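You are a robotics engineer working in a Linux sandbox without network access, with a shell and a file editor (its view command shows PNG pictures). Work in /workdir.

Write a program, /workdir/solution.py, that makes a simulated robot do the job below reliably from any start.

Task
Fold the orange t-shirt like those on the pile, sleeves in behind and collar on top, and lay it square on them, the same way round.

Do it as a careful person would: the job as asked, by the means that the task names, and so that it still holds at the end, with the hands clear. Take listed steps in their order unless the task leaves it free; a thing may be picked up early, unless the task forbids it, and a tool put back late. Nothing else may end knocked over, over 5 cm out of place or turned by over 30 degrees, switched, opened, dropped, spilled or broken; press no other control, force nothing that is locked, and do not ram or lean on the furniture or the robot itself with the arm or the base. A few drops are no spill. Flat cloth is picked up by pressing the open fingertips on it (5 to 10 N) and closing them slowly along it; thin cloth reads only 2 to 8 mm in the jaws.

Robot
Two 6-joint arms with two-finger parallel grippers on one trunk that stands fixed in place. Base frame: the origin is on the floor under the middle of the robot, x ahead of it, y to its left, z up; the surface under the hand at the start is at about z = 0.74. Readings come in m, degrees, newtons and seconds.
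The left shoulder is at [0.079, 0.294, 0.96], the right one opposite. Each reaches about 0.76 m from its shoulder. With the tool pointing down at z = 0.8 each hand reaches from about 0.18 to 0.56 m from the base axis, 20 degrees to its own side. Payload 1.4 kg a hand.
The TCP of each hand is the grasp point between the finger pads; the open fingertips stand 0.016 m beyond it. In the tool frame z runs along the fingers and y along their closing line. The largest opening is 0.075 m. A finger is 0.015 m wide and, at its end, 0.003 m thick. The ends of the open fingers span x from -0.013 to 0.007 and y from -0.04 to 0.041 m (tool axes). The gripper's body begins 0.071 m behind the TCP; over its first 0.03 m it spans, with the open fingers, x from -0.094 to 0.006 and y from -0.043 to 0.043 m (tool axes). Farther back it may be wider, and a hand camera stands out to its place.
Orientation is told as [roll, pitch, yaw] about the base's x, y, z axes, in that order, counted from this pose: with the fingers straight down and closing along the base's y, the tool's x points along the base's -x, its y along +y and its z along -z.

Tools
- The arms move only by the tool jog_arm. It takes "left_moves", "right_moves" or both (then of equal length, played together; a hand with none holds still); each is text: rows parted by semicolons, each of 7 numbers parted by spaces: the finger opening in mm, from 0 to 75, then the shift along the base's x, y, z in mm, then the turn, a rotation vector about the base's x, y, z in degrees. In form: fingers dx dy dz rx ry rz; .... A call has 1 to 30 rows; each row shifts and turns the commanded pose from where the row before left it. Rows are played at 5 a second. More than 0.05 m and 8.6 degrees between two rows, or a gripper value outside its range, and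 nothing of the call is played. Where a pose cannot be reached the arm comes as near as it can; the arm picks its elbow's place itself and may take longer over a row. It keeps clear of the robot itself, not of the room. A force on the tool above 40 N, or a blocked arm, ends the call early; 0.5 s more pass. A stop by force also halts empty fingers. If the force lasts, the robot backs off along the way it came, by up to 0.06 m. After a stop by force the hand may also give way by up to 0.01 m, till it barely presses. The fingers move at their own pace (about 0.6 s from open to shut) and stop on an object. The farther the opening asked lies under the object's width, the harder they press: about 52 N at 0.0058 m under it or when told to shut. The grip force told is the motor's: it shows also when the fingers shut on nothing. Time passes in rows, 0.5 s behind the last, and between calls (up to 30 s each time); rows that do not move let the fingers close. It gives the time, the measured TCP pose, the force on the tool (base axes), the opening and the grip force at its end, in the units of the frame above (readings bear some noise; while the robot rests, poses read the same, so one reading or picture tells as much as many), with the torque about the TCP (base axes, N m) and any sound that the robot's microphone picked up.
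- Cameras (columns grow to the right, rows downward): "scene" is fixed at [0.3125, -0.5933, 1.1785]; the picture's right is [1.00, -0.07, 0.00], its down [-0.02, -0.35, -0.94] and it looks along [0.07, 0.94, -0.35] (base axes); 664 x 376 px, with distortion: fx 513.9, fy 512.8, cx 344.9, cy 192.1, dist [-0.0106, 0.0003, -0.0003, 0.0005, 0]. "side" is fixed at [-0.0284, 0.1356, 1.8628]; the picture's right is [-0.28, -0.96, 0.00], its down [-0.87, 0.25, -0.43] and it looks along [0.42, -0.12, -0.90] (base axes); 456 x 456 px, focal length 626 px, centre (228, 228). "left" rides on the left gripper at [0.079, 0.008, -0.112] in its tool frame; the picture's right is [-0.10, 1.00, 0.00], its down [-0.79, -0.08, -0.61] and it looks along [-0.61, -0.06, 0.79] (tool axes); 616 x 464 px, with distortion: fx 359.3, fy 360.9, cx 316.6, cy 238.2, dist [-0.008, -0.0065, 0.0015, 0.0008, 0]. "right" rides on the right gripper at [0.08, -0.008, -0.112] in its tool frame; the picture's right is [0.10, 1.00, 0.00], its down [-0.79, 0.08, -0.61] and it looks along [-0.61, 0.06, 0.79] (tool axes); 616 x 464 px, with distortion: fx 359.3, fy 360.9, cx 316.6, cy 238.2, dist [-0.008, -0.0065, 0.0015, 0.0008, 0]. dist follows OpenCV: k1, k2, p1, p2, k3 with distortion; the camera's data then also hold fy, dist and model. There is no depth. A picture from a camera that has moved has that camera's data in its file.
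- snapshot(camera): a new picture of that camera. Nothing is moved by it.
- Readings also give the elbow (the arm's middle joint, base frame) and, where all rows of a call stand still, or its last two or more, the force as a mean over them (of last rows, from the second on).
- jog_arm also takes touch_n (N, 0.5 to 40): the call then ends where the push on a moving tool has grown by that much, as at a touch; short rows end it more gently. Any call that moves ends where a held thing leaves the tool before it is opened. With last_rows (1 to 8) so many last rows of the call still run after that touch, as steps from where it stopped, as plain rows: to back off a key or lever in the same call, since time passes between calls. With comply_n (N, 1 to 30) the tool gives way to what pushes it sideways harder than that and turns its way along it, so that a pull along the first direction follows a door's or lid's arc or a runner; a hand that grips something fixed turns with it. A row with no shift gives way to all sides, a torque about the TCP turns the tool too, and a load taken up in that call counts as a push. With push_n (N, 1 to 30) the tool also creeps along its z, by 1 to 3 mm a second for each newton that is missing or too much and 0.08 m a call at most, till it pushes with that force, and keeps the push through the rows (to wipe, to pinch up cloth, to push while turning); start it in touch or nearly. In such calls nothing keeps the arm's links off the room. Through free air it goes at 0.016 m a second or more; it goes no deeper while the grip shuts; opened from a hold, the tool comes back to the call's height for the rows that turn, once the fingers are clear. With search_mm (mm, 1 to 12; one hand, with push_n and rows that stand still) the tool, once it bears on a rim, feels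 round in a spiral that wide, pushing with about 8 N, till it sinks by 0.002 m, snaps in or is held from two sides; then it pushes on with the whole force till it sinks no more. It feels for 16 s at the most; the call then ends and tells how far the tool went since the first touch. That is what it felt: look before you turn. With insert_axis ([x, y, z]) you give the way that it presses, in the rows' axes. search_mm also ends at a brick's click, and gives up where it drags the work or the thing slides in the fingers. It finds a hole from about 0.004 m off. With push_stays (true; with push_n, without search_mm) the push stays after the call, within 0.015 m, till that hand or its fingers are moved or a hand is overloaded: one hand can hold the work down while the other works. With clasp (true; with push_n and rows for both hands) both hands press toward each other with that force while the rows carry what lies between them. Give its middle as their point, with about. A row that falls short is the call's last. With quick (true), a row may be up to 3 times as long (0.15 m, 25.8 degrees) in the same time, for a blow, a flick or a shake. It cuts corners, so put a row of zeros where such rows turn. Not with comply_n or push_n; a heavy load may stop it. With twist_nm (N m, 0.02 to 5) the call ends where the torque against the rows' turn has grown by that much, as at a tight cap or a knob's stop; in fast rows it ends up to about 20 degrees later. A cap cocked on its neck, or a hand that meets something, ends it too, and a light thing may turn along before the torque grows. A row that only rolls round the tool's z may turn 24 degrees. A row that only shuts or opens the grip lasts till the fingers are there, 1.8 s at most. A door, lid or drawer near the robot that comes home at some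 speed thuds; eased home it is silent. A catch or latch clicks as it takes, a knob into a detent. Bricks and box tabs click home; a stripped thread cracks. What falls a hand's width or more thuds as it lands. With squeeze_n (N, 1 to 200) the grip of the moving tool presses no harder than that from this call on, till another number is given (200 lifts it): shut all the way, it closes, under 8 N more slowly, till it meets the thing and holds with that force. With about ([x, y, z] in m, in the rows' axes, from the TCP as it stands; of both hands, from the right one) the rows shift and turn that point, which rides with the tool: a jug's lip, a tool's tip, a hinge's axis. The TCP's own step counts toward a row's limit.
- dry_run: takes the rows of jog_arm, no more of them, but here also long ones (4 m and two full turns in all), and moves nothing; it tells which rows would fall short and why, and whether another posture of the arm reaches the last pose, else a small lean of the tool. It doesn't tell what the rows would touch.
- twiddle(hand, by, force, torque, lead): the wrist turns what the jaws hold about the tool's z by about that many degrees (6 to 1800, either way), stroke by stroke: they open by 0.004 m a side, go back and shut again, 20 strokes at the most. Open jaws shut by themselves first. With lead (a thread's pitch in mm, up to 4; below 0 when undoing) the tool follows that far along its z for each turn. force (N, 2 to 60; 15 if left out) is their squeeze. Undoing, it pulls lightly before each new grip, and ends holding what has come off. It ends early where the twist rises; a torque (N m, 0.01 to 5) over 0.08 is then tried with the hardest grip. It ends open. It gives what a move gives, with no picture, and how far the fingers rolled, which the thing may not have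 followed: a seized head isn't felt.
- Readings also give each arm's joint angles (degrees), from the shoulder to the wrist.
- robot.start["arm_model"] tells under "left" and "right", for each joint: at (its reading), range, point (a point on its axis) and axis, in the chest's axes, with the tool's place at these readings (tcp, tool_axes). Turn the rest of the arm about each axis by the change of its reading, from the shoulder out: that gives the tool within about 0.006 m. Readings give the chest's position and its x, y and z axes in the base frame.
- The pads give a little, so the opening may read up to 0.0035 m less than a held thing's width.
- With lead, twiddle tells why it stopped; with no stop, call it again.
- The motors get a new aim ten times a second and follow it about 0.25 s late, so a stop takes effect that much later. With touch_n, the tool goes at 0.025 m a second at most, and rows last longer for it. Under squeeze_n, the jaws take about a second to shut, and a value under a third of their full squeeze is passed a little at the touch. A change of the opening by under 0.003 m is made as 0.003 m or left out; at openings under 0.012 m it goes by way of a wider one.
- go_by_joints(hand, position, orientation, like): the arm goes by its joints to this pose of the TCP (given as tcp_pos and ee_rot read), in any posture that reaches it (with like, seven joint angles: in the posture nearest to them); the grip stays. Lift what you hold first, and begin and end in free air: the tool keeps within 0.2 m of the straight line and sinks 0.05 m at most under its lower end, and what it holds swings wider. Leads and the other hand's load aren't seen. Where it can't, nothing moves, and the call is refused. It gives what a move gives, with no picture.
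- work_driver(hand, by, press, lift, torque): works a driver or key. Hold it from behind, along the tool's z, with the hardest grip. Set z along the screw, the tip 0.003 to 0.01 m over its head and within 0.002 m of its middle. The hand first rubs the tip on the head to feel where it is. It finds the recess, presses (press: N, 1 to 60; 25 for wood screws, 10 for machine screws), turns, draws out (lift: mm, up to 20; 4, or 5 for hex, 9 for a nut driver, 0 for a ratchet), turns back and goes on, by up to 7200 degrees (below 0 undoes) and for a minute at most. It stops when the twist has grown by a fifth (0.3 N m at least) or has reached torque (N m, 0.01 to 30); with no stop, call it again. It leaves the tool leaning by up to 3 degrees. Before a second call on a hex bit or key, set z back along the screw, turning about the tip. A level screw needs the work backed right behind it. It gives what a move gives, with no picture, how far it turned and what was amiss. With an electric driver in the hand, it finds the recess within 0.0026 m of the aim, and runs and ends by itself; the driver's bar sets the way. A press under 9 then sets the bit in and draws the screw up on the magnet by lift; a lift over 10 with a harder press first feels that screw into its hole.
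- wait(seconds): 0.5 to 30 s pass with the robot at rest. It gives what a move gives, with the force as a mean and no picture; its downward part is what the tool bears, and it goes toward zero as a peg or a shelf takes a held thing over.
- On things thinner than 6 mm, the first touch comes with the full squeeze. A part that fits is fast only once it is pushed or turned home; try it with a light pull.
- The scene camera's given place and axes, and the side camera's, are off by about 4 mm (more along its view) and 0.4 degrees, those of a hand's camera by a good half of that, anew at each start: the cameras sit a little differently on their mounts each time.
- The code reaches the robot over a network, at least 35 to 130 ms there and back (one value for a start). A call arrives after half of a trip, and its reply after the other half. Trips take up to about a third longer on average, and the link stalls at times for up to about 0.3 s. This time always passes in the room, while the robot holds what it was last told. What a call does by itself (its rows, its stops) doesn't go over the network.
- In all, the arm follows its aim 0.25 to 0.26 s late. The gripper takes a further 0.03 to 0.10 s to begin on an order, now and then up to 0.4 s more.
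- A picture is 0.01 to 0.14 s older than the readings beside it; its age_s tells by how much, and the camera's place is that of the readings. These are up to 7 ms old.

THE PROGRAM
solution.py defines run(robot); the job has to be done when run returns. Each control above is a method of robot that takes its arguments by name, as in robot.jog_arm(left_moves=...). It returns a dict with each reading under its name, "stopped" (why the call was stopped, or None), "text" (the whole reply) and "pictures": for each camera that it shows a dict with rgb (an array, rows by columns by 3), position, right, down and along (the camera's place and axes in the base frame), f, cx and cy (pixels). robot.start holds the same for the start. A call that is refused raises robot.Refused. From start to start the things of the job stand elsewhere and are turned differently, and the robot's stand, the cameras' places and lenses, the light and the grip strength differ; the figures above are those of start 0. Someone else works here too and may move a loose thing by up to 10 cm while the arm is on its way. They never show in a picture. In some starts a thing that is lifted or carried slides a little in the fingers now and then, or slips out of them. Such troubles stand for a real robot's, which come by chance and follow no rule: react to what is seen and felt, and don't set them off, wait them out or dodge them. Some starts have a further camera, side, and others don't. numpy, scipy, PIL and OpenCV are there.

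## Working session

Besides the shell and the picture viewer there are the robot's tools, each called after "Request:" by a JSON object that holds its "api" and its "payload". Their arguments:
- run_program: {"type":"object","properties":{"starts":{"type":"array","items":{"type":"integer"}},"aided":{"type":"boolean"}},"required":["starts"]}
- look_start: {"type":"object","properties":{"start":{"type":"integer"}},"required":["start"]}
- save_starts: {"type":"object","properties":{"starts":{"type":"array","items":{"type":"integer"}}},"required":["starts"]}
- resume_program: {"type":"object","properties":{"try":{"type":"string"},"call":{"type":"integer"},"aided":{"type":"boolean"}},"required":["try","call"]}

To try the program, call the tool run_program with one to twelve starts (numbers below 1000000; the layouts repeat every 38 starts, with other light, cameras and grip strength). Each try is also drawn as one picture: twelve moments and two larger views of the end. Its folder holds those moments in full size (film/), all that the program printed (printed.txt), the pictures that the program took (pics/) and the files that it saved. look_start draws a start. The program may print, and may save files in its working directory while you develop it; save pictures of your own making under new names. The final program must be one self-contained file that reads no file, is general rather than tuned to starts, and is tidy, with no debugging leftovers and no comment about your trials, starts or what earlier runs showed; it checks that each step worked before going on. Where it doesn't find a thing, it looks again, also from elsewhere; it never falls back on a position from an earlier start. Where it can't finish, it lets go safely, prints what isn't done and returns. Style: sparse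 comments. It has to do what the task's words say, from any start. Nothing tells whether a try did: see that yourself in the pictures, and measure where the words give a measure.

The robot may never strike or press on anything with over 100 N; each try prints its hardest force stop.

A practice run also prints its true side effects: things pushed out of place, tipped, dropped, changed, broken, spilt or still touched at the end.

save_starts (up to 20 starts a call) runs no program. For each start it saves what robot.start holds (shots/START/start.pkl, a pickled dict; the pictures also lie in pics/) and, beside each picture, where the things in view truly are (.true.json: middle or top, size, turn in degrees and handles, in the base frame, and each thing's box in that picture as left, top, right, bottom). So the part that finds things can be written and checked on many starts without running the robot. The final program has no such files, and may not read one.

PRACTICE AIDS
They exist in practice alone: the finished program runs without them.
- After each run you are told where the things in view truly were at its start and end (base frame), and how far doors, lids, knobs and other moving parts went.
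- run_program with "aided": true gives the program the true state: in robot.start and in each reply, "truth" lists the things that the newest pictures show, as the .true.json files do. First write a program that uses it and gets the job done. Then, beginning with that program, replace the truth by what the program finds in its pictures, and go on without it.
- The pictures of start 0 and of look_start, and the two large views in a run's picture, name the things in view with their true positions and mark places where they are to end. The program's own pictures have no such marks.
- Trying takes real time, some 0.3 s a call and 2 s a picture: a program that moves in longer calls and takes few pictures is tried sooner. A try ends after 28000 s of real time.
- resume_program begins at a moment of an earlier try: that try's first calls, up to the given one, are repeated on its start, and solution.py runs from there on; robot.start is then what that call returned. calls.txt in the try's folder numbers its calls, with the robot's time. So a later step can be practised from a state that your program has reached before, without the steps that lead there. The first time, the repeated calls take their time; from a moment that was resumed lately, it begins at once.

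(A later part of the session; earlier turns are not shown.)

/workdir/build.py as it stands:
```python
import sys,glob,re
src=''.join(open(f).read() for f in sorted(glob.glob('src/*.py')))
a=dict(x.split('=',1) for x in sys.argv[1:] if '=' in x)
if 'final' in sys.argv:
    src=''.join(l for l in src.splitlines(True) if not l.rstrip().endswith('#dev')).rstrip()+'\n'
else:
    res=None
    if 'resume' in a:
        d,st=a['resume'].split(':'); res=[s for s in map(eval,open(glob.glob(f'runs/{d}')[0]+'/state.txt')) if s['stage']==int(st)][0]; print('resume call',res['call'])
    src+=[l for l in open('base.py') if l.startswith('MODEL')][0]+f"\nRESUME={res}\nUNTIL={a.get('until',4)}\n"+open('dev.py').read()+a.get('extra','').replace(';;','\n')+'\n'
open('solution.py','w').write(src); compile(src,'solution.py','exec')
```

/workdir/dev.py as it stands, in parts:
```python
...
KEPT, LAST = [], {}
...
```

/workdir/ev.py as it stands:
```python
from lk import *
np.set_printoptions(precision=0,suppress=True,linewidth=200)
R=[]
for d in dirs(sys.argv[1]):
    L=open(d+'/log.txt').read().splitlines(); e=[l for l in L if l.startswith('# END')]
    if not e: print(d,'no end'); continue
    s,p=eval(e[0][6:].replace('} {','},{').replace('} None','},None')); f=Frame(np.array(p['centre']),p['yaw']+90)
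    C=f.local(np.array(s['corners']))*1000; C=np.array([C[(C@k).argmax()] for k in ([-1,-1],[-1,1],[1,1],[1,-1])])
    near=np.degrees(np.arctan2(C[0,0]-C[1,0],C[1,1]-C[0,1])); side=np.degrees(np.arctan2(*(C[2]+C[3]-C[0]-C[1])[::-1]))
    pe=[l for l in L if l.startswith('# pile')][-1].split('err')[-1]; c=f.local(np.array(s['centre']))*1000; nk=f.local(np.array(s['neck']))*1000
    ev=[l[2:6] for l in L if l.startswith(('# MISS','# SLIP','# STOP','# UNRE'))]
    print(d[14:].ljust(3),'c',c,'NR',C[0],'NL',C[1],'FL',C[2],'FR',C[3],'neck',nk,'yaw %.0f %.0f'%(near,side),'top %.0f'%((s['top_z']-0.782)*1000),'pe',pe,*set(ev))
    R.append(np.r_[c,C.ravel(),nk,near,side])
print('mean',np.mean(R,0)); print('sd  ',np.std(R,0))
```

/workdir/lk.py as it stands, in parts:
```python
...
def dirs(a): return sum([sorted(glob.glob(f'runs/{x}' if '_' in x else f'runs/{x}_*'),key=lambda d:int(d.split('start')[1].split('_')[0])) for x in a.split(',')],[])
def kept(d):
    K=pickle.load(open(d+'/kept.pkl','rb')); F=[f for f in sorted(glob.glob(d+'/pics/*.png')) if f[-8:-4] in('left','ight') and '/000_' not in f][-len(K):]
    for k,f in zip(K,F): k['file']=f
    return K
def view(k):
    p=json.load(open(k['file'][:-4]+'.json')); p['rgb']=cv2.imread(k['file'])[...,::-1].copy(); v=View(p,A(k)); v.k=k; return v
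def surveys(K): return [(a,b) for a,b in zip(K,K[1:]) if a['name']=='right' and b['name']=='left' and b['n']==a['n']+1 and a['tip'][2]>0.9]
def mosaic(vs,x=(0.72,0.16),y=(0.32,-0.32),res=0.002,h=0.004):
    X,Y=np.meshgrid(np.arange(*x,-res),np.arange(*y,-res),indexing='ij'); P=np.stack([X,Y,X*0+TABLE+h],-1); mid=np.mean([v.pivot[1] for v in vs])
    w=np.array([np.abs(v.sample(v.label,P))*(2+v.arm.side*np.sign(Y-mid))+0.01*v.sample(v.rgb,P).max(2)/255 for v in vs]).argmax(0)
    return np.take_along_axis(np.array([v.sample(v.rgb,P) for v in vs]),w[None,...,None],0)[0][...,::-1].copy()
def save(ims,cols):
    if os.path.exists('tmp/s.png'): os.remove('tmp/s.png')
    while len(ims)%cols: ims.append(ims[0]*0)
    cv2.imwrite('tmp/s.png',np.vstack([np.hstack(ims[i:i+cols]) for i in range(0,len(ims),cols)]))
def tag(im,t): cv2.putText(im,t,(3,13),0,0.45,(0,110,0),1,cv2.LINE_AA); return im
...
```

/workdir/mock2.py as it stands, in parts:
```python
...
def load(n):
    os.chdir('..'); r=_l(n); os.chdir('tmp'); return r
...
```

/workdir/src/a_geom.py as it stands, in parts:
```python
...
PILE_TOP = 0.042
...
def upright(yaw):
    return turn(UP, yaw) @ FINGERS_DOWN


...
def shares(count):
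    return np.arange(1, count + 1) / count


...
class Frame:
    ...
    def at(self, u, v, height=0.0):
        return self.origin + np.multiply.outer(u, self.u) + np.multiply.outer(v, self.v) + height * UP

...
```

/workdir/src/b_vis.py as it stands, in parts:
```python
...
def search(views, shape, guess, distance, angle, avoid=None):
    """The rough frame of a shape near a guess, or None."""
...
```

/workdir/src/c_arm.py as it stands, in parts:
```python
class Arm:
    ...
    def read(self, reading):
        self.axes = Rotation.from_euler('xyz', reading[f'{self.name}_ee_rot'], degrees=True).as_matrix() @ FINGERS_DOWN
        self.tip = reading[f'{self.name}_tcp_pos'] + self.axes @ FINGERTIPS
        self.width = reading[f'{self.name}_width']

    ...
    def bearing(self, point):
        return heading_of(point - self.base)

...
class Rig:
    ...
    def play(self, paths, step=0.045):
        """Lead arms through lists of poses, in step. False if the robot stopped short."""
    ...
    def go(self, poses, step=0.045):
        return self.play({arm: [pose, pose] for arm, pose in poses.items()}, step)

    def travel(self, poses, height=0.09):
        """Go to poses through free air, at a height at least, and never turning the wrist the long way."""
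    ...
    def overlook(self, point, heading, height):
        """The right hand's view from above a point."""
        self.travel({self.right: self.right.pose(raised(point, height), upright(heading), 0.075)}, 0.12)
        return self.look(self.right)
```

```bash
cd /workdir && python3 ev.py 039; for s in 13 15 16; do echo == $s; grep '^#' runs/039_start$s/log.txt | cut -c1-200 | head -40; done
```

```text
1   c [-6.  2.] NR [-98. -87.] NL [-107.   85.] FL [93. 98.] FR [100. -79.] neck [ 84. -32.] yaw 3 3 top 41 pe  [ 3.9 -3.   0.8] STOP
2   c [-11.  11.] NR [-102.  -77.] NL [-109.   95.] FL [107.  95.] FR [112. -74.] neck [85. 11.] yaw 2 0 top 34 pe  [  4.5 -12.1   1.5] STOP SLIP
3   c [-12.  14.] NR [-94. -85.] NL [-115.   85.] FL [ 87. 109.] FR [101. -65.] neck [91. 37.] yaw 7 6 top 36 pe  [-0.4 -4.4  2.9] STOP
4   c [ 1. 20.] NR [-96. -79.] NL [-100.  102.] FL [ 97. 129.] FR [133. -43.] neck [123.  48.] yaw 1 8 top 31 pe  [ 8.1 -6.6  2.2]
5   c [-2. 18.] NR [-89. -80.] NL [-108.   80.] FL [106. 116.] FR [125. -43.] neck [89. 60.] yaw 7 10 top 44 pe  [10.2  9.2  2.6] MISS STOP SLIP
6   c [-6. 19.] NR [-92. -81.] NL [-112.   90.] FL [102. 110.] FR [109. -59.] neck [93. 32.] yaw 7 6 top 32 pe  [11.1 -5.3  2.6]
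10  c [-10.   8.] NR [-100.  -94.] NL [-114.   79.] FL [ 66. 114.] FR [ 97. -74.] neck [96. 28.] yaw 4 8 top 39 pe  [ 6.3 -2.1  2.3]
12  c [-10.   7.] NR [-106.  -84.] NL [-105.   78.] FL [ 68. 119.] FR [ 93. -83.] neck [90. 32.] yaw -0 6 top 37 pe  [-0.3 -3.1  3.3]
13  c [ 60. 388.] NR [ 71. 133.] NL [-132.  577.] FL [217. 612.] FR [254. 282.] neck [255. 339.] yaw 25 19 top -9 pe  [ 1.3 -0.1  0.9]
15  c [-69. 423.] NR [-231.  188.] NL [-321.  509.] FL [-53. 683.] FR [119. 237.] neck [ 94. 509.] yaw 16 20 top -14 pe  [ 4.5 -5.3  0.8]
16  c [ 62. 425.] NR [-163.  261.] NL [-143.  590.] FL [191. 666.] FR [133. 184.] neck [252. 417.] yaw -3 -0 top -16 pe  [1.1 4.  1.2]
37  c [-7. 14.] NR [-100.  -83.] NL [-109.   99.] FL [ 75. 121.] FR [ 93. -83.] neck [103.   0.] yaw 3 3 top 34 pe  [ 6.4 -2.   0.2] STOP
mean [  -1.  112. -100.  -14. -131.  206.   96.  248.  122.    8.  121.  123.    6.    8.]
sd   [ 33. 173.  65. 123.  58. 205.  64. 235.  42. 133.  60. 177.   7.   6.]
== 13
# shirt <0.241 0.097 1.9> 0.988 [[-2.401 1.280 -3.303] [0.499 -1.559 -0.377]] err [-1.2 -5.8 -0. ]
# pile <0.473 -0.342 12.4> 0.946 err [3.5 1.5 1.4]
# pile <0.471 -0.344 11.9> 0.984 err [ 1.3 -0.1  0.9]
# edge 0.222 goal <0.230 0.035 0.0>
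# hover 1.000 [0.003 0.374]
# shirt <0.228 0.042 -1.3> 0.923 [[-0.452 -0.075 -1.353] [-0.441 -1.512 1.273]] err [-9.6  2.4 -2. ]
# STAGE 1 call 23 {'centre': [0.465, 0.043, 0.742], 'corners': [[0.24, 0.206, 0.742], [0.236, -0.126, 0.742], [0.577, -0.202, 0.742], [0.576, 0.293, 0.742]], 'top_z': 0.753, 'own_corners': [[0.236, -0
# corner right [0.225 -0.124 0.740] [0.233 -0.128 0.740]
# profile right [0.088 0.096 0.132 0.240 0.150] 0.242 0.280
# corner right [0.507 -0.207 0.740] None
# profile right [0.088 0.096 0.132 0.238 0.148] 0.242 0.280
# corner right [0.506 -0.206 0.740] None
# profile right [0.088 0.096 0.132 0.240 0.148] 0.242 0.280
# corner right [0.507 -0.207 0.740] None
# profile right [0.088 0.094 0.132 0.238 0.150] 0.242 0.280
# corner right [0.506 -0.206 0.740] None
# profile right [0.088 0.096 0.132 0.238 0.150] 0.242 0.280
# corner right [0.507 -0.207 0.740] None
# END {'name': 'orange t-shirt', 'centre': [0.455, 0.048, 0.744], 'corners': [[0.23, 0.197, 0.742], [0.514, -0.2, 0.742], [0.666, -0.019, 0.742], [0.566, 0.298, 0.743]], 'top_z': 0.773, 'own_corners':
== 15
# shirt <0.206 0.041 6.5> 0.992 [[1.903 -2.100 -0.193] [0.057 -0.940 1.627]] err [0.5 1.4 0.4]
# pile <0.377 -0.420 -19.8> 0.945 err [ 2.3 -4.7  1.2]
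# pile <0.379 -0.422 -20.2> 0.978 err [ 4.5 -5.3  0.8]
# edge 0.173 goal <0.230 0.000 0.0>
# hover 0.984 [0.008 1.082]
# shirt <0.240 -0.008 1.6> 0.608 [[1.903 -2.100 -0.193] [0.057 -0.940 1.627]] err [ -5.7 -16.6  -1. ]
# shirt <0.238 -0.007 1.5> 0.601 [[1.903 -2.100 -0.193] [0.057 -0.940 1.627]] err [ -7.1 -16.   -1.1]
# shirt <0.239 -0.007 1.5> 0.616 [[1.903 -2.100 -0.193] [0.057 -0.940 1.627]] err [ -6.7 -16.2  -1.1]
# shirt <0.239 -0.007 1.5> 0.614 [[1.903 -2.100 -0.193] [0.057 -0.940 1.627]] err [ -6.4 -16.   -1.1]
# END {'name': 'orange t-shirt', 'centre': [0.464, 0.005, 0.744], 'corners': [[0.229, -0.157, 0.742], [0.573, -0.236, 0.742], [0.572, 0.242, 0.742], [0.26, 0.175, 0.742]], 'top_z': 0.768, 'own_corners
== 16
# shirt <0.236 0.125 -10.6> 0.995 [[-3.577 -1.183 -2.519] [-1.019 0.621 1.786]] err [-0.4 -8.3  0.8]
# pile <0.415 -0.413 2.7> 0.980 err [-0.   4.2  0.7]
# pile <0.416 -0.413 3.2> 0.984 err [1.1 4.  1.2]
# edge 0.170 goal <0.230 0.000 0.0>
# hover 1.000 [0.002 0.337]
# shirt <0.227 0.024 -3.8> 0.766 [[-3.577 -1.183 -2.519] [-1.019 0.621 1.786]] err [-14.6  18.1  -4.2]
# hover 0.800 [0.005 1.637]
# shirt <0.248 -0.018 2.8> 0.576 [[-3.577 -1.183 -2.519] [-1.019 0.621 1.786]] err [ 4.   0.2 -0.9]
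# shirt <0.247 -0.024 2.7> 0.744 [[-3.577 -1.183 -2.519] [-1.019 0.621 1.786]] err [ 2.7 -5.7 -0.9]
# hover 0.808 [0.025 0.643]
# shirt <0.207 0.020 -1.5> 0.854 [[-1.824 -1.000 -0.958] [-2.811 0.660 4.359]] err [-7.9  4.6 -1.8]
# hover 0.910 [0.011 1.588]
# shirt <0.222 0.037 -7.9> 0.599 [[-1.824 -1.000 -0.958] [-2.811 0.660 4.359]] err [-24.5  33.9  -8.8]
# shirt <0.253 -0.006 -0.6> 0.570 [[-1.824 -1.000 -0.958] [-2.811 0.660 4.359]] err [ 5.4 -9.3 -1.4]
# shirt <0.229 0.032 -7.0> 0.618 [[-1.824 -1.000 -0.958] [-2.811 0.660 4.359]] err [-18.   29.2  -7.8]
# shirt <0.228 0.032 -7.1> 0.613 [[-1.824 -1.000 -0.958] [-2.811 0.660 4.359]] err [-18.3  29.7  -8. ]
# END {'name': 'orange t-shirt', 'centre': [0.462, 0.01, 0.743], 'corners': [[0.243, -0.162, 0.742], [0.541, -0.228, 0.741], [0.583, 0.255, 0.742], [0.251, 0.168, 0.742]], 'top_z': 0.766, 'own_corners
```

View /workdir/runs/039_start15/film.png

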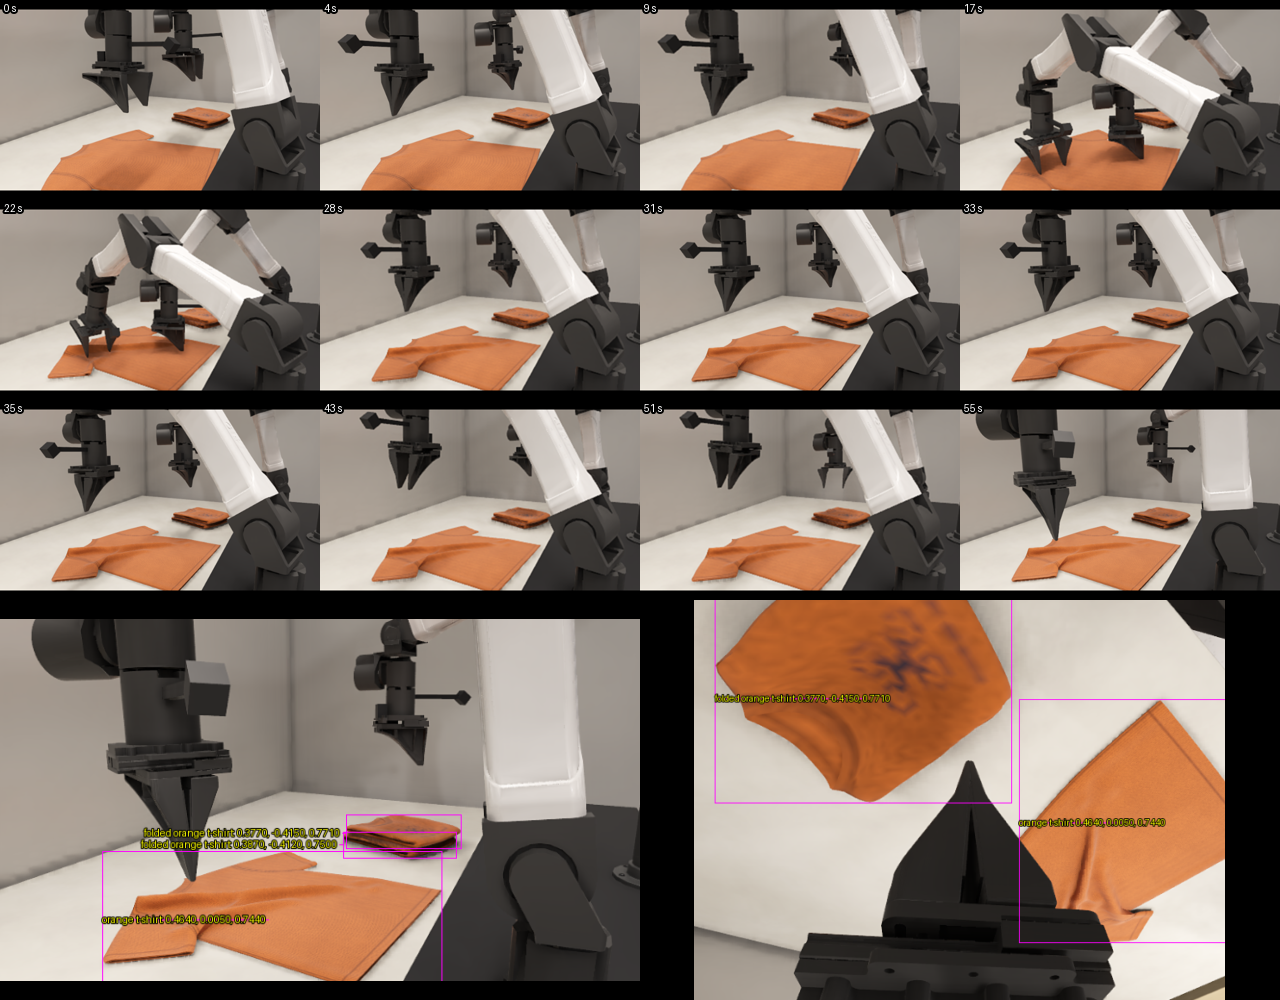

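```bash
cd /workdir && ls runs | sed 's/_start/ /' | awk '{a[$1]=a[$1]" "$2} END {for (k in a) print k, a[k]}' | sort | tail -32; cat lk.py; cat endv.py; ls runs/039_start15/pics | head -40
```

```text
007  12
008  17
009  12
010  12 16 5
012  12 126 50 88
013  12 126 164 202 50 88
014  12 126 164 202 50 88
015  12 126 164 202 50 88
016  12 126 164 202 50 88
017  12
018  0 1 33 37 6 8
019  1
020  1
021  1
022  1
023  1
024  33
025  1
026  33
027  1
028  1
029  33
030  0 1 14 17 20 27 3 33 35 37 6 8
031  0 1 14 17 22 27 3 33 35 6 7 8
032  0 14 27 3 33 35 6 8
033  0 1 10 11 14 2 20 3 34 35 7 9
034  3
035  2
036  2
037  2
038  0 1 11 14 20 27 34 35 6 7 8 9
039  1 10 12 13 15 16 2 3 37 4 5 6
# rectified mosaics of kept hand views:  python3 lk.py RUN cols "selector" "x=,y=,res=,h="
import sys,glob,pickle,json,os
exec(open('src/a_geom.py').read()); exec(open('src/b_vis.py').read())
class A:
    def __init__(s,k): s.name=k['name']; s.side=1 if s.name=='left' else -1; s.base=np.array([0.06,0.3*s.side,0.74]); s.skew=k['skew']; s.doubt=1; s.tip=k['tip']; s.axes=k['axes']
    def hinges(s):
        n=unit(np.cross(UP,s.tip-s.base)); z=s.axes[:,2]; return np.array([n,unit(np.cross(n,z)),z])
def dirs(a): return sum([sorted(glob.glob(f'runs/{x}' if '_' in x else f'runs/{x}_*'),key=lambda d:int(d.split('start')[1].split('_')[0])) for x in a.split(',')],[])
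def kept(d):
    K=pickle.load(open(d+'/kept.pkl','rb')); F=[f for f in sorted(glob.glob(d+'/pics/*.png')) if f[-8:-4] in('left','ight') and '/000_' not in f][-len(K):]
    for k,f in zip(K,F): k['file']=f
    return K
def view(k):
    p=json.load(open(k['file'][:-4]+'.json')); p['rgb']=cv2.imread(k['file'])[...,::-1].copy(); v=View(p,A(k)); v.k=k; return v
def surveys(K): return [(a,b) for a,b in zip(K,K[1:]) if a['name']=='right' and b['name']=='left' and b['n']==a['n']+1 and a['tip'][2]>0.9]
def mosaic(vs,x=(0.72,0.16),y=(0.32,-0.32),res=0.002,h=0.004):
    X,Y=np.meshgrid(np.arange(*x,-res),np.arange(*y,-res),indexing='ij'); P=np.stack([X,Y,X*0+TABLE+h],-1); mid=np.mean([v.pivot[1] for v in vs])
    w=np.array([np.abs(v.sample(v.label,P))*(2+v.arm.side*np.sign(Y-mid))+0.01*v.sample(v.rgb,P).max(2)/255 for v in vs]).argmax(0)
    return np.take_along_axis(np.array([v.sample(v.rgb,P) for v in vs]),w[None,...,None],0)[0][...,::-1].copy()
def save(ims,cols):
    if os.path.exists('tmp/s.png'): os.remove('tmp/s.png')
    while len(ims)%cols: ims.append(ims[0]*0)
    cv2.imwrite('tmp/s.png',np.vstack([np.hstack(ims[i:i+cols]) for i in range(0,len(ims),cols)]))
def tag(im,t): cv2.putText(im,t,(3,13),0,0.45,(0,110,0),1,cv2.LINE_AA); return im
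if __name__=='__main__':
    a=sys.argv[1:]; kw=eval('dict('+(a[3] if len(a)>3 else '')+')'); ims=[]
    for d in dirs(a[0]):
        S=surveys(kept(d))
        for p in eval('S'+a[2]): ims.append(tag(mosaic([view(k) for k in p],**kw),f"{d[14:]} #{p[0]['n']}"))
    save(ims,int(a[1]))
import sys
from lk import *
ims=[]
for d in dirs(sys.argv[1]):
    K=kept(d)[-3:]
    for i in eval(sys.argv[4]) if len(sys.argv)>4 else range(3):
        k=K[i]; im=cv2.imread(k['file'])[::-1,::-1]; im=im[170:,130:490] if i==0 else im[100:394,80:540]
        ims.append(tag(cv2.resize(im,(int(360*float(sys.argv[2])),int(294*float(sys.argv[2]))),interpolation=cv2.INTER_AREA),d[14:]))
save(ims,int(sys.argv[3]))
000_left.json
000_left.png
000_right.json
000_right.png
000_scene.json
000_scene.png
000_side.json
000_side.png
002_right.json
002_right.png
003_left.json
003_left.png
004_scene.json
004_scene.png
005_side.json
005_side.png
007_right.json
007_right.png
010_right.json
010_right.png
012_right.json
012_right.png
013_left.json
013_left.png
026_right.json
026_right.png
027_left.json
027_left.png
028_scene.json
028_scene.png
029_side.json
029_side.png
031_right.json
031_right.png
032_left.json
032_left.png
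033_scene.json
033_scene.png
034_side.json
034_side.png
```

```bash
cd /workdir && for s in 1 2 3 5 37; do echo == $s; grep -B1 -E '^# (STOP|SLIP|MISS|SHORT|UNREACH)' runs/039_start$s/log.txt | cut -c1-260 | head -12; done
```

```text
== 1
32 46.6 fold_hem fold_side r [0.258 0.081 0.810] err [ -1  -4 -42] [-21  -7   0] F [ -4 -10   1] w 0.0237
# STOP ["right hand out of reach, approached as far as the arm canrow 5 (row 5: the arm would meet the robot's body; short by 0.005 m and 3.0 degrees)"] None
== 2
96 137.2 pinch bring_over r [0.642 -0.019 0.718] err [ 24 -14  46] [  4 -47  38] F [6 2 2] w 0.0277
# STOP [] stopped in row 2 (right hand): the force on the tool passed its limit at 40 N (the readings are from after the stop); the commanded pose is now the measured one
--
105 153.4 carry bring_over l [0.258 0.042 0.768] err [13 -3 26] [  4 -21 -84] F [ 3 -2  0] w 0.0025
# STOP ['right hand out of reach, approached as far as the arm canrow 25 (row 25: the arm would meet the other arm; short by 0.004 m and 0.0 degrees)'] None
# SLIP
106 154.4 carry bring_over l [0.625 0.077 0.755] err [-347  -35   34] [  6 -22 -83] F [-2 -1  0] w 0.0025
# STOP ['left hand out of reach, approached as far as the arm canrow 2 (row 2: the arm would meet the other arm; short by 0.006 m and 1.0 degrees)'] None
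== 3
105 161.9 bring_over fold_half l [0.256 0.037 0.850] err [ -9   3 -93] [  5 -19 -96] F [ 3 -2 -1] w 0.0243
# STOP ['left hand out of reach, approached as far as the arm canrow 5 (row 5: the arm would meet the other arm; short by 0.003 m and 0.0 degrees)'] None
== 5
100 149.3 bring_over fold_half l [0.258 0.029 0.850] err [-18  -2 -82] [  5 -20 -94] F [ 3 -1 -1] w 0.0238
# STOP ['right hand out of reach, approached as far as the arm canrow 6 (row 6: the arm would meet the other arm; short by 0.008 m and 0.0 degrees)'] None
--
127 200.6 tow stack r [0.394 -0.528 0.798] err [ 6  1 14] [ 19  -1 -46] F [0 0 2] w 0.001
# SLIP
--
133 209.3 pinch take r [0.395 -0.528 0.760] err [ 4 -5 14] [ 14  -2 -46] F [0 0 2] w 0.0
# MISS
--
140 219.7 pinch take r [0.398 -0.521 0.760] err [ 3 -3 13] [ 10  -1 -46] F [-1  0  2] w 0.0
# MISS
--
== 37
32 46.4 fold_hem fold_side r [0.295 0.076 0.810] err [ -2  -3 -46] [-22 -12   4] F [2 3 0] w 0.0238
# STOP ["right hand out of reach, approached as far as the arm canrow 5 (row 5: the arm would meet the robot's body; short by 0.005 m and 3.0 degrees)"] None
--
45 65.5 pinch fold_in r [0.554 -0.129 0.740] err [ 8 -5  4] [  6 -13  -3] F [-8 -4  2] w 0.0025
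# SHORT right [0.612 0.111 0.771] 0.004
# SHORT right [0.615 0.123 0.760] 0.016
46 71.2 carry fold_in r [0.602 0.113 0.760] err [-2 -6 -2] [ 27 -40 -18] F [-8 -7  2] w 0.0022
# SHORT right [0.615 0.127 0.760] 0.016
# SHORT right [0.615 0.131 0.760] 0.016
# SHORT right [0.615 0.135 0.760] 0.012
# SHORT right [0.615 0.141 0.752] 0.012
# SHORT right [0.616 0.151 0.748] 0.012
```

```bash
cd /workdir && python3 - <<'E'
from lk import *
ims=[]
for s,idx in ((13,[0,1,2]),(15,[0,1]),(16,[0,1,2,4,5])):
    d=f'runs/039_start{s}'; S=surveys(kept(d))
    for i in idx:
        if i<len(S): ims.append(tag(mosaic([view(k) for k in S[i]],x=(0.76,0.16),y=(0.36,-0.32),res=0.0022),f"{s} #{S[i][0]['n']}"))
save(ims,4)
E
python3 - <<'E'
import json,glob
import numpy as np
for s in range(38):
    f=glob.glob(f'/workdir/shots/{s}/pics/*.true.json')+glob.glob(f'/workdir/shots/{s}/*.true.json')
    T=[]
    for g in f:
        t=json.load(open(g)); T+= t if isinstance(t,list) else t.get('things',[])
    sh=[t for t in T if 'own_corners' in t]; p=[t for t in T if 'own_corners' not in t]
    if not sh: print(s,'none'); continue
    c=np.array(sh[0]['own_corners']); o=(c[0]+c[1])/2; n=np.array(sh[0]['neck'])-o
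    p=max(p,key=lambda t:t['centre'][2]) if p else None
    print(s,o[:2].round(3),round(np.degrees(np.arctan2(n[1],n[0])),1), p and (p['centre'][:2],p['yaw']+90))
E
```

```text
0 [0.308 0.046] 6.4 ([0.42, -0.393], -28.0)
1 [0.286 0.073] 9.9 ([0.421, -0.3], -15.0)
2 [ 0.292 -0.03 ] 1.6 ([0.468, -0.493], -5.0)
3 [ 0.2   -0.019] -3.8 ([0.403, -0.506], 2.0)
4 [ 0.307 -0.012] 2.7 ([0.452, -0.438], -1.0)
5 [ 0.251 -0.009] -5.9 ([0.47, -0.453], 1.0)
6 [ 0.324 -0.163] 16.5 ([0.511, -0.57], -24.0)
7 [ 0.3   -0.154] 16.2 ([0.501, -0.569], 15.0)
8 [ 0.27  -0.055] 21.0 ([0.48, -0.455], -28.0)
9 [0.284 0.019] -9.6 ([0.421, -0.48], 19.0)
10 [ 0.275 -0.02 ] -9.9 None
11 [0.308 0.047] 16.0 None
12 [ 0.252 -0.031] 2.2 ([0.491, -0.496], 2.0)
13 [0.242 0.103] 1.9 ([0.47, -0.344], 11.0)
14 [ 0.224 -0.116] 0.3 ([0.435, -0.554], 24.0)
15 [0.206 0.04 ] 6.1 ([0.377, -0.415], -21.0)
16 [0.238 0.134] -11.3 ([0.415, -0.417], 2.0)
17 [0.194 0.005] -1.0 ([0.493, -0.475], 27.0)
18 [ 0.302 -0.069] 0.3 ([0.45, -0.458], -3.0)
19 [0.251 0.064] 13.0 ([0.398, -0.341], 3.0)
20 [ 0.229 -0.078] -9.9 ([0.416, -0.551], -12.0)
21 [ 0.244 -0.076] 2.7 ([0.333, -0.47], -8.0)
22 [0.28  0.005] -5.5 ([0.506, -0.468], 0.0)
23 [ 0.297 -0.048] 3.2 ([0.408, -0.416], -13.0)
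24 [ 0.301 -0.098] 6.9 ([0.447, -0.489], -19.0)
25 [ 0.248 -0.048] 5.5 ([0.356, -0.413], -1.0)
26 [ 0.273 -0.072] 3.0 ([0.381, -0.429], 7.0)
27 [ 0.208 -0.066] 11.9 ([0.297, -0.485], 4.0)
28 [ 0.266 -0.052] 6.8 ([0.425, -0.506], 2.0)
29 [ 0.264 -0.054] 2.2 ([0.469, -0.443], 15.0)
30 [ 0.261 -0.016] 8.8 ([0.462, -0.417], 24.0)
31 [0.273 0.049] 7.4 ([0.438, -0.382], 15.0)
32 [ 0.218 -0.083] -7.4 ([0.429, -0.522], 26.0)
33 [ 0.256 -0.065] -11.0 ([0.428, -0.599], 15.0)
34 [ 0.292 -0.049] 6.4 None
35 [0.21  0.006] 3.6 ([0.351, -0.38], 28.0)
36 [0.2   0.035] -5.2 ([0.384, -0.465], -2.0)
37 [0.321 0.092] 8.3 ([0.452, -0.298], -9.0)
```

View /workdir/tmp/s.png

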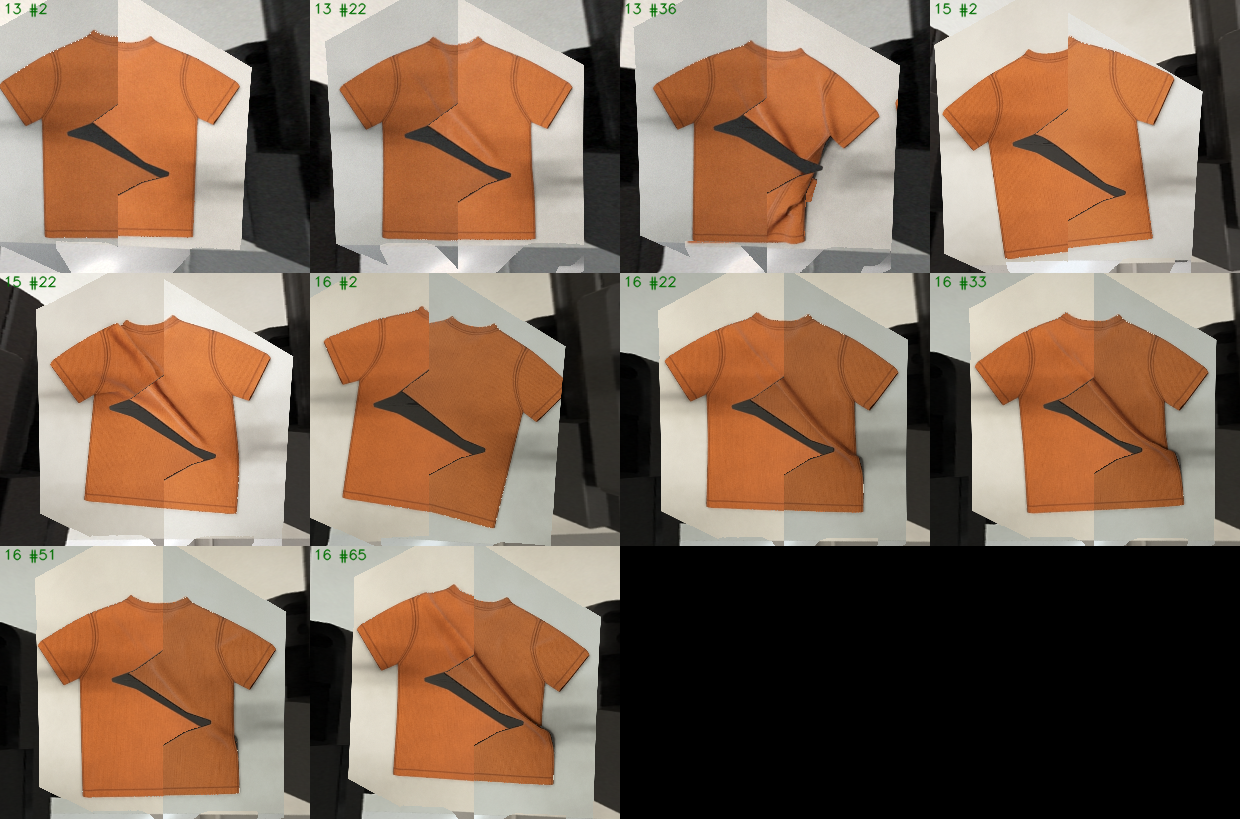

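```bash
cd /workdir && sed -n '/^9[0-9] /p' runs/039_start2/log.txt | cut -c1-160; python3 - <<'E'
from lk import *
ims=[]
K=kept('runs/039_start13'); print([k['n'] for k in K])
K2=kept('runs/039_start2'); print([k['n'] for k in K2])
for k in [k for k in K if 38<=k['n']<=41][:1]+[k for k in K2 if 88<=k['n']<=100][:3]:
    ims.append(tag(cv2.imread(k['file'])[::-1,::-1].copy(),str(k['n'])+k['name']))
save(ims,2)
E
```

```text
90 131.3 travel pinch r [0.649 -0.040 0.790] err [-2 -5  3] [  4 -42  38] F [-1 -1  1] w 0.033
92 132.8 go pinch r [0.653 -0.037 0.766] err [ 2 -5  9] [  4 -44  38] F [-2 -1  0] w 0.033
93 133.5 settle pinch r [0.652 -0.032 0.766] err [ 3 -4 10] [  4 -45  38] F [-1  0  2] w 0.033
94 136.3 go pinch r [0.652 -0.032 0.719] err [10  0 42] [  4 -46  38] F [-13  -6  12] w 0.0328
96 137.2 pinch bring_over r [0.642 -0.019 0.718] err [ 24 -14  46] [  4 -47  38] F [6 2 2] w 0.0277
97 138.5 pinch bring_over r [0.643 -0.024 0.740] err [20 -1 24] [  3 -50  40] F [7 1 4] w 0.0008
98 140.6 travel pinch l [0.653 0.101 0.790] err [ 0  4 20] [ -4 -38 -27] F [2 0 2] w 0.033
[2, 3, 7, 9, 11, 12, 22, 23, 26, 30, 36, 37, 40, 42, 43, 46, 48, 49, 52, 54, 55, 58, 60, 61, 64, 68, 70, 72]
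[2, 3, 7, 9, 11, 12, 19, 20, 23, 27, 33, 34, 37, 44, 50, 51, 52, 53, 56, 61, 67, 68, 71, 78, 84, 85, 87, 88, 91, 95, 99, 102, 110, 111, 119, 120, 123, 125, 127, 132, 138, 141, 143, 145]
```

View /workdir/tmp/s.png

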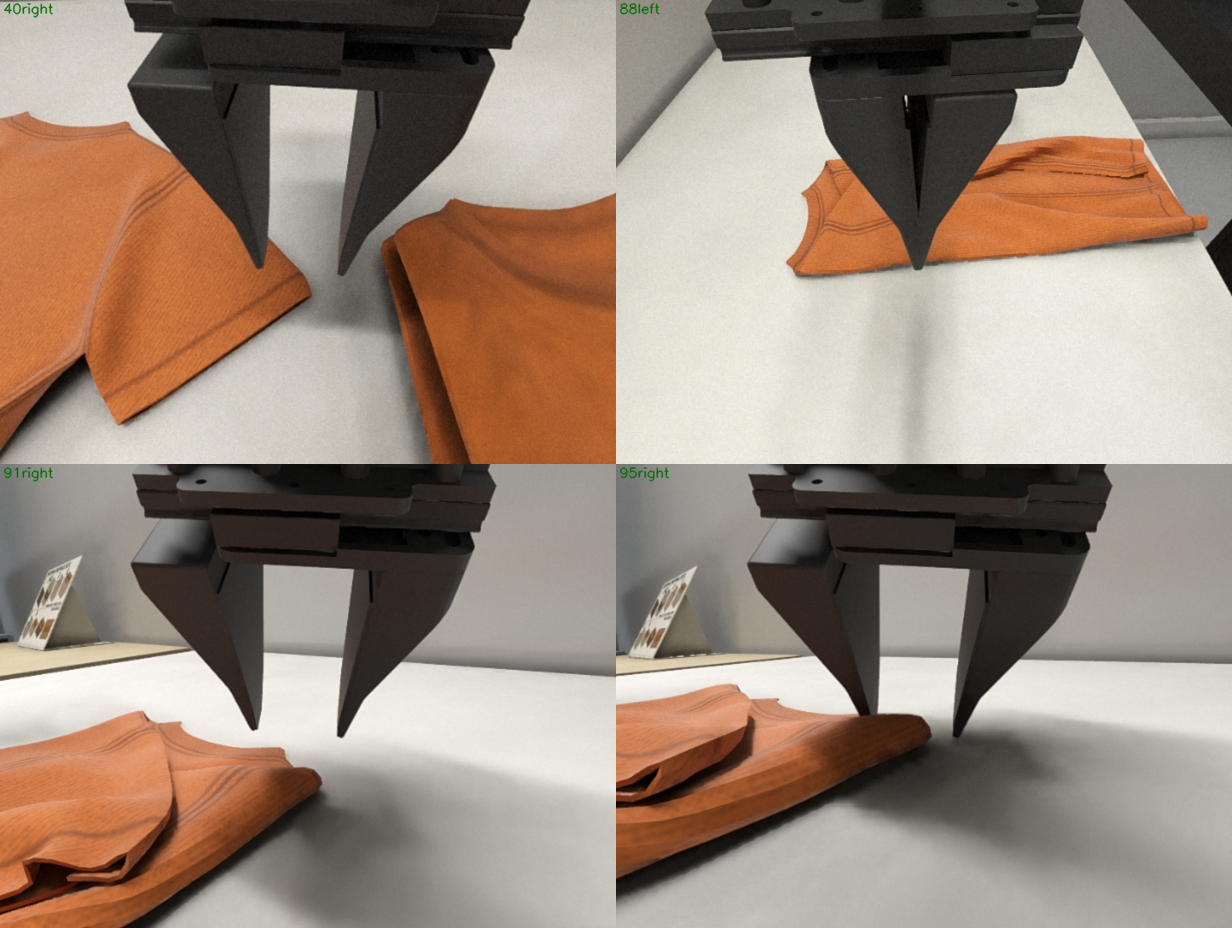

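```bash
cd /workdir && python3 - <<'E'
import re,glob,numpy as np
from lk import dirs
for d in dirs('038,039'):
    L=open(d+'/log.txt').read().splitlines(); o=[]
    for i,l in enumerate(L):
        if ' pinch bring_over ' in l and 'go pinch' in L[i-1]:
            p=L[i-1]; m=re.search(r'(\w) \[(\S+) (\S+) (\S+)\] err \[\s*(\S+)\s+(\S+)\s+(\S+)\] \[\s*(\S+)\s+(\S+)\s+(\S+)\] F \[\s*(\S+)\s+(\S+)\s+(\S+)\]',p)
            s=m[1]; v=list(map(float,m.groups()[1:])); r=np.hypot(v[0]-0.06,v[1]-(0.3 if s=='l' else -0.3))
            o.append(f"{s} ({v[0]:.3f},{v[1]:.3f}) r{r:.3f} p{v[7]:.0f} z{v[2]*1000+v[5]-740:.0f} F{v[11]:.0f} w{l.split()[-1]}")
    st=[l for l in L if l.startswith('# strip')]
    print(d[5:].replace('_start',':'),st[-2][8:] if len(st)>1 else '',' | '.join(o))
E
```

```text
038:0 <0.439 -0.012 -6.0> [0.429 0.186] r (0.621,-0.112) r0.592 p-31 z-1 F4 w0.0035 | l (0.651,0.039) r0.646 p-48 z13 F5 w0.0032
038:1 <0.443 0.033 -0.5> [0.418 0.191] r (0.638,-0.057) r0.627 p-39 z3 F5 w0.0036 | l (0.643,0.105) r0.615 p-39 z11 F6 w0.0024
038:6 <0.445 -0.013 0.0> [0.419 0.179] r (0.631,-0.099) r0.605 p-37 z11 F5 w0.0035 | l (0.646,0.064) r0.632 p-42 z14 F6 w0.0029
038:7 <0.442 -0.005 0.5> [0.419 0.171] r (0.635,-0.075) r0.617 p-40 z6 F5 w0.0024 | l (0.647,0.072) r0.630 p-42 z13 F6 w0.0032
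038:8 <0.451 -0.023 -6.5> [0.430 0.200] r (0.629,-0.126) r0.595 p-34 z9 F5 w0.0032 | l (0.682,0.040) r0.674 p-55 z18 F9 w0.0019
038:9 <0.445 -0.015 -9.0> [0.424 0.203] r (0.618,-0.120) r0.586 p-30 z-2 F3 w0.0036 | l (0.663,0.043) r0.655 p-50 z21 F10 w0.0019
038:11 <0.439 0.003 -2.0> [0.430 0.188] r (0.631,-0.090) r0.608 p-37 z9 F5 w0.0039 | l (0.647,0.076) r0.628 p-42 z11 F5 w0.0034
038:14 <0.451 -0.033 0.0> [0.429 0.184] r (0.642,-0.109) r0.613 p-38 z7 F6 w0.0035 | l (0.667,0.056) r0.654 p-49 z20 F8 w0.0035
038:20 <0.450 -0.023 -0.5> [0.431 0.186] r (0.640,-0.111) r0.610 p-37 z6 F5 w0.0032 | l (0.654,0.049) r0.645 p-46 z14 F7 w0.0038
038:27 <0.442 -0.007 0.0> [0.419 0.190] r (0.619,-0.100) r0.594 p-33 z-1 F3 w0.003 | l (0.644,0.071) r0.627 p-41 z3 F5 w0.0023
038:34 <0.443 -0.010 0.0> [0.431 0.184] r (0.638,-0.092) r0.614 p-38 z9 F5 w0.0034 | l (0.645,0.073) r0.627 p-41 z6 F4 w0.0012 | l (0.644,0.061) r0.631 p-40 z6 F6 w0.0019
038:35 <0.432 0.007 -5.0> [0.428 0.187] r (0.613,-0.085) r0.593 p-32 z5 F5 w0.0036 | l (0.650,0.073) r0.632 p-44 z16 F7 w0.0031
039:1 <0.451 0.031 -3.5> [0.421 0.175] r (0.644,-0.043) r0.638 p-42 z2 F7 w0.003 | l (0.660,0.112) r0.629 p-44 z12 F6 w0.003
039:2 <0.445 0.010 6.0> [0.431 0.159] r (0.652,-0.032) r0.650 p-46 z21 F12 w0.0277 | l (0.647,0.093) r0.622 p-38 z7 F2 w0.0028
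039:3 <0.450 -0.029 -4.0> [0.425 0.169] r (0.641,-0.126) r0.606 p-36 z11 F8 w0.0035 | l (0.654,0.017) r0.658 p-50 z19 F7 w0.0025
039:4 <0.454 -0.028 -7.5> [0.427 0.166] r (0.642,-0.136) r0.605 p-34 z10 F9 w0.0041 | l (0.651,0.000) r0.663 p-50 z27 F7 w0.0022
039:5 <0.460 -0.029 -2.0> [0.430 0.169] r (0.640,-0.123) r0.606 p-35 z-5 F2 w0.0026 | l (0.660,0.021) r0.662 p-50 z18 F6 w0.003
039:6 <0.458 -0.027 -5.5> [0.427 0.166] r (0.648,-0.126) r0.613 p-37 z11 F6 w0.0035 | l (0.661,0.021) r0.663 p-49 z19 F6 w0.0029
039:10 <0.456 -0.034 -6.0> [0.426 0.173] r (0.641,-0.138) r0.603 p-34 z-1 F3 w0.0022 | l (0.659,0.010) r0.666 p-48 z17 F7 w0.0027
039:12 <0.461 -0.019 -2.0> [0.426 0.172] r (0.656,-0.110) r0.626 p-42 z9 F5 w0.0025 | l (0.663,0.039) r0.657 p-49 z6 F6 w0.0032
039:13  
039:15  
039:16  
039:37 <0.497 0.031 -6.0> [0.420 0.180] r (0.675,-0.049) r0.664 p-51 z9 F6 w0.0036 | l (0.697,0.101) r0.667 p-49 z32 F8 w0.0025
```

```bash
cd /workdir && cat ev.py && cat > x.py <<'E'
def report(job, what):
    rig, p = job.rig, job.pile
    rig.overlook(p.at(-0.07, 0), p.yaw, 0.21)
    T = KEPT[-1]['truth']
    for t in T:
        if 'own_corners' in t: print(what, 'shirt', t['centre'], t['corners'], t['neck'])
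        else: print(what, 'pile', t['centre'], t['yaw'])
def inspect(job):
    rig, p = job.rig, job.pile
    arm = rig.right
    report(job, 'before')
    for spin, shift, depth in ((-15, (0, 0), 0.004), (0, (0, -0.025), 0.004)):
        def pose(share, height):
            tip = p.at(-0.02 + shift[0] * share, shift[1] * share, height)
            axes = upright(arm.bearing(p.origin) + spin * share)
            return arm.pose(tip, axes, 0.075, axes[:, 1])
        rig.travel({arm: pose(0, 0.12)}, 0.12)
        rig.go({arm: pose(0, 0.07)}, 0.03)
        rig.play({arm: [pose(0, PILE_TOP - depth)]}, 0.005)
        rig.play({arm: [pose(s, PILE_TOP - depth) for s in (*shares(6), 1)]})
        rig.play({arm: [pose(1, 0.12)]}, 0.02)
        report(job, f'{spin} {shift}')
E
python3 build.py resume=039_start4:4 extra="$(cat x.py)"
```

```text
from lk import *
np.set_printoptions(precision=0,suppress=True,linewidth=200)
R=[]
for d in dirs(sys.argv[1]):
    L=open(d+'/log.txt').read().splitlines(); e=[l for l in L if l.startswith('# END')]
    if not e: print(d,'no end'); continue
    s,p=eval(e[0][6:].replace('} {','},{').replace('} None','},None')); f=Frame(np.array(p['centre']),p['yaw']+90)
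    C=f.local(np.array(s['corners']))*1000; C=np.array([C[(C@k).argmax()] for k in ([-1,-1],[-1,1],[1,1],[1,-1])])
    near=np.degrees(np.arctan2(C[0,0]-C[1,0],C[1,1]-C[0,1])); side=np.degrees(np.arctan2(*(C[2]+C[3]-C[0]-C[1])[::-1]))
    pe=[l for l in L if l.startswith('# pile')][-1].split('err')[-1]; c=f.local(np.array(s['centre']))*1000; nk=f.local(np.array(s['neck']))*1000
    ev=[l[2:6] for l in L if l.startswith(('# MISS','# SLIP','# STOP','# UNRE'))]
    print(d[14:].ljust(3),'c',c,'NR',C[0],'NL',C[1],'FL',C[2],'FR',C[3],'neck',nk,'yaw %.0f %.0f'%(near,side),'top %.0f'%((s['top_z']-0.782)*1000),'pe',pe,*set(ev))
    R.append(np.r_[c,C.ravel(),nk,near,side])
print('mean',np.mean(R,0)); print('sd  ',np.std(R,0))
resume call 136
```

Request:
{"api": "resume_program", "payload": {"try": "039_start4", "call": 136, "aided": true}}

```text
start 4: the program ran to its end; ended at 236 s after 17 calls; force stops 0; side effects: none; picture: runs/040_start4/film.png
truly, at the start (base frame, m): orange t-shirt middle [0.538, -0.002, 0.742], its own corners (two of the hem, then the upper outer ends) [[0.315, -0.179, 0.742], [0.299, 0.154, 0.742], [0.641, 0.256, 0.743], [0.665, -0.248, 0.743]], the middle of its top edge [0.741, 0.008, 0.742], 100% lying open; folded orange t-shirt middle [0.452, -0.438, 0.771], turned -91.0 degrees; folded orange t-shirt middle [0.462, -0.436, 0.75], turned -93.0 degrees
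truly, at the end (base frame, m): orange t-shirt middle [0.453, -0.419, 0.791], its own corners (two of the hem, then the upper outer ends) [[0.515, -0.42, 0.789], [0.51, -0.466, 0.79], [0.505, -0.365, 0.791], [0.502, -0.45, 0.793]], the middle of its top edge [0.575, -0.394, 0.773], 31% lying open; folded orange t-shirt middle [0.452, -0.438, 0.771], turned -91.0 degrees; folded orange t-shirt middle [0.462, -0.436, 0.75], turned -93.0 degrees
before shirt [0.453, -0.418, 0.791] [[0.354, -0.334, 0.795], [0.355, -0.515, 0.788], [0.584, -0.483, 0.787], [0.551, -0.311, 0.766]] [0.576, -0.392, 0.773]
before pile [0.452, -0.438, 0.771] -91.0
before pile [0.462, -0.436, 0.75] -93.0
-15 (0, 0) shirt [0.453, -0.418, 0.791] [[0.354, -0.333, 0.795], [0.355, -0.515, 0.788], [0.584, -0.483, 0.787], [0.55, -0.313, 0.759]] [0.576, -0.392, 0.772]
-15 (0, 0) pile [0.452, -0.438, 0.771] -91.0
-15 (0, 0) pile [0.462, -0.436, 0.75] -93.0
0 (0, -0.025) shirt [0.453, -0.419, 0.791] [[0.352, -0.336, 0.786], [0.355, -0.516, 0.787], [0.584, -0.484, 0.787], [0.55, -0.314, 0.761]] [0.575, -0.394, 0.773]
0 (0, -0.025) pile [0.452, -0.438, 0.771] -91.0
0 (0, -0.025) pile [0.462, -0.436, 0.75] -93.0
```

```bash
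cd /workdir && cut -c1-150 runs/040_start4/log.txt | head -20; python3 endv.py 039_start1,039_start2,039_start3,039_start4,039_start5,039_start6,039_start10,039_start12,039_start37 1.1 3 '[0]'
```

```text
137 213.7 travel overlook r [0.390 -0.446 0.950] err [-9  4 -6] [ 0  3 -1] F [-1  0 -3] w 0.0745
139 215.5 travel inspect r [0.440 -0.445 0.860] err [-17   2  12] [ -1   2 -20] F [-6  0 -1] w 0.0745
140 216.6 go inspect r [0.440 -0.445 0.810] err [-8  0 19] [ -1   1 -21] F [1 0 1] w 0.0745
141 218.6 inspect run r [0.440 -0.445 0.778] err [-3 -1 21] [ -1   0 -21] F [-1 -1  2] w 0.0745
142 220.5 inspect run r [0.440 -0.445 0.778] err [-4  4 17] [ -1   0 -35] F [0 2 2] w 0.0745
143 222.1 inspect run r [0.440 -0.445 0.860] err [-8  6 -9] [ -2   2 -35] F [-1  0 -3] w 0.0745
144 224.3 travel overlook r [0.390 -0.446 0.950] err [-2  2  4] [-1  1 -1] F [ 6 -2  1] w 0.0745
146 226.1 travel inspect r [0.440 -0.445 0.860] err [-15   4   8] [ -1   2 -20] F [-7  2 -1] w 0.0745
147 227.3 go inspect r [0.440 -0.445 0.810] err [-8  2 16] [ -1   1 -21] F [ 0 -1  1] w 0.0745
148 229.2 inspect run r [0.440 -0.445 0.778] err [-3  0 19] [ -1   0 -21] F [0 0 3] w 0.0745
149 231.2 inspect run r [0.440 -0.470 0.778] err [-7 12 14] [ -1   1 -21] F [-6  4  3] w 0.0745
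150 232.7 inspect run r [0.440 -0.470 0.860] err [-7  8 -8] [ -1   2 -21] F [ 0  1 -1] w 0.0745
151 234.5 travel overlook r [0.390 -0.446 0.950] err [-1  1  2] [-1  1 -1] F [ 5 -2  2] w 0.0745
153 236.3 travel park r [0.320 -0.360 0.930] err [-6  2  6] [ 0  2 28] F [ 4 -1  1] w 0.0
153 236.3 travel park l [0.320 0.360 0.930] err [ 0  0 -1] [  0   0 -30] F [4 0 2] w 0.0
```

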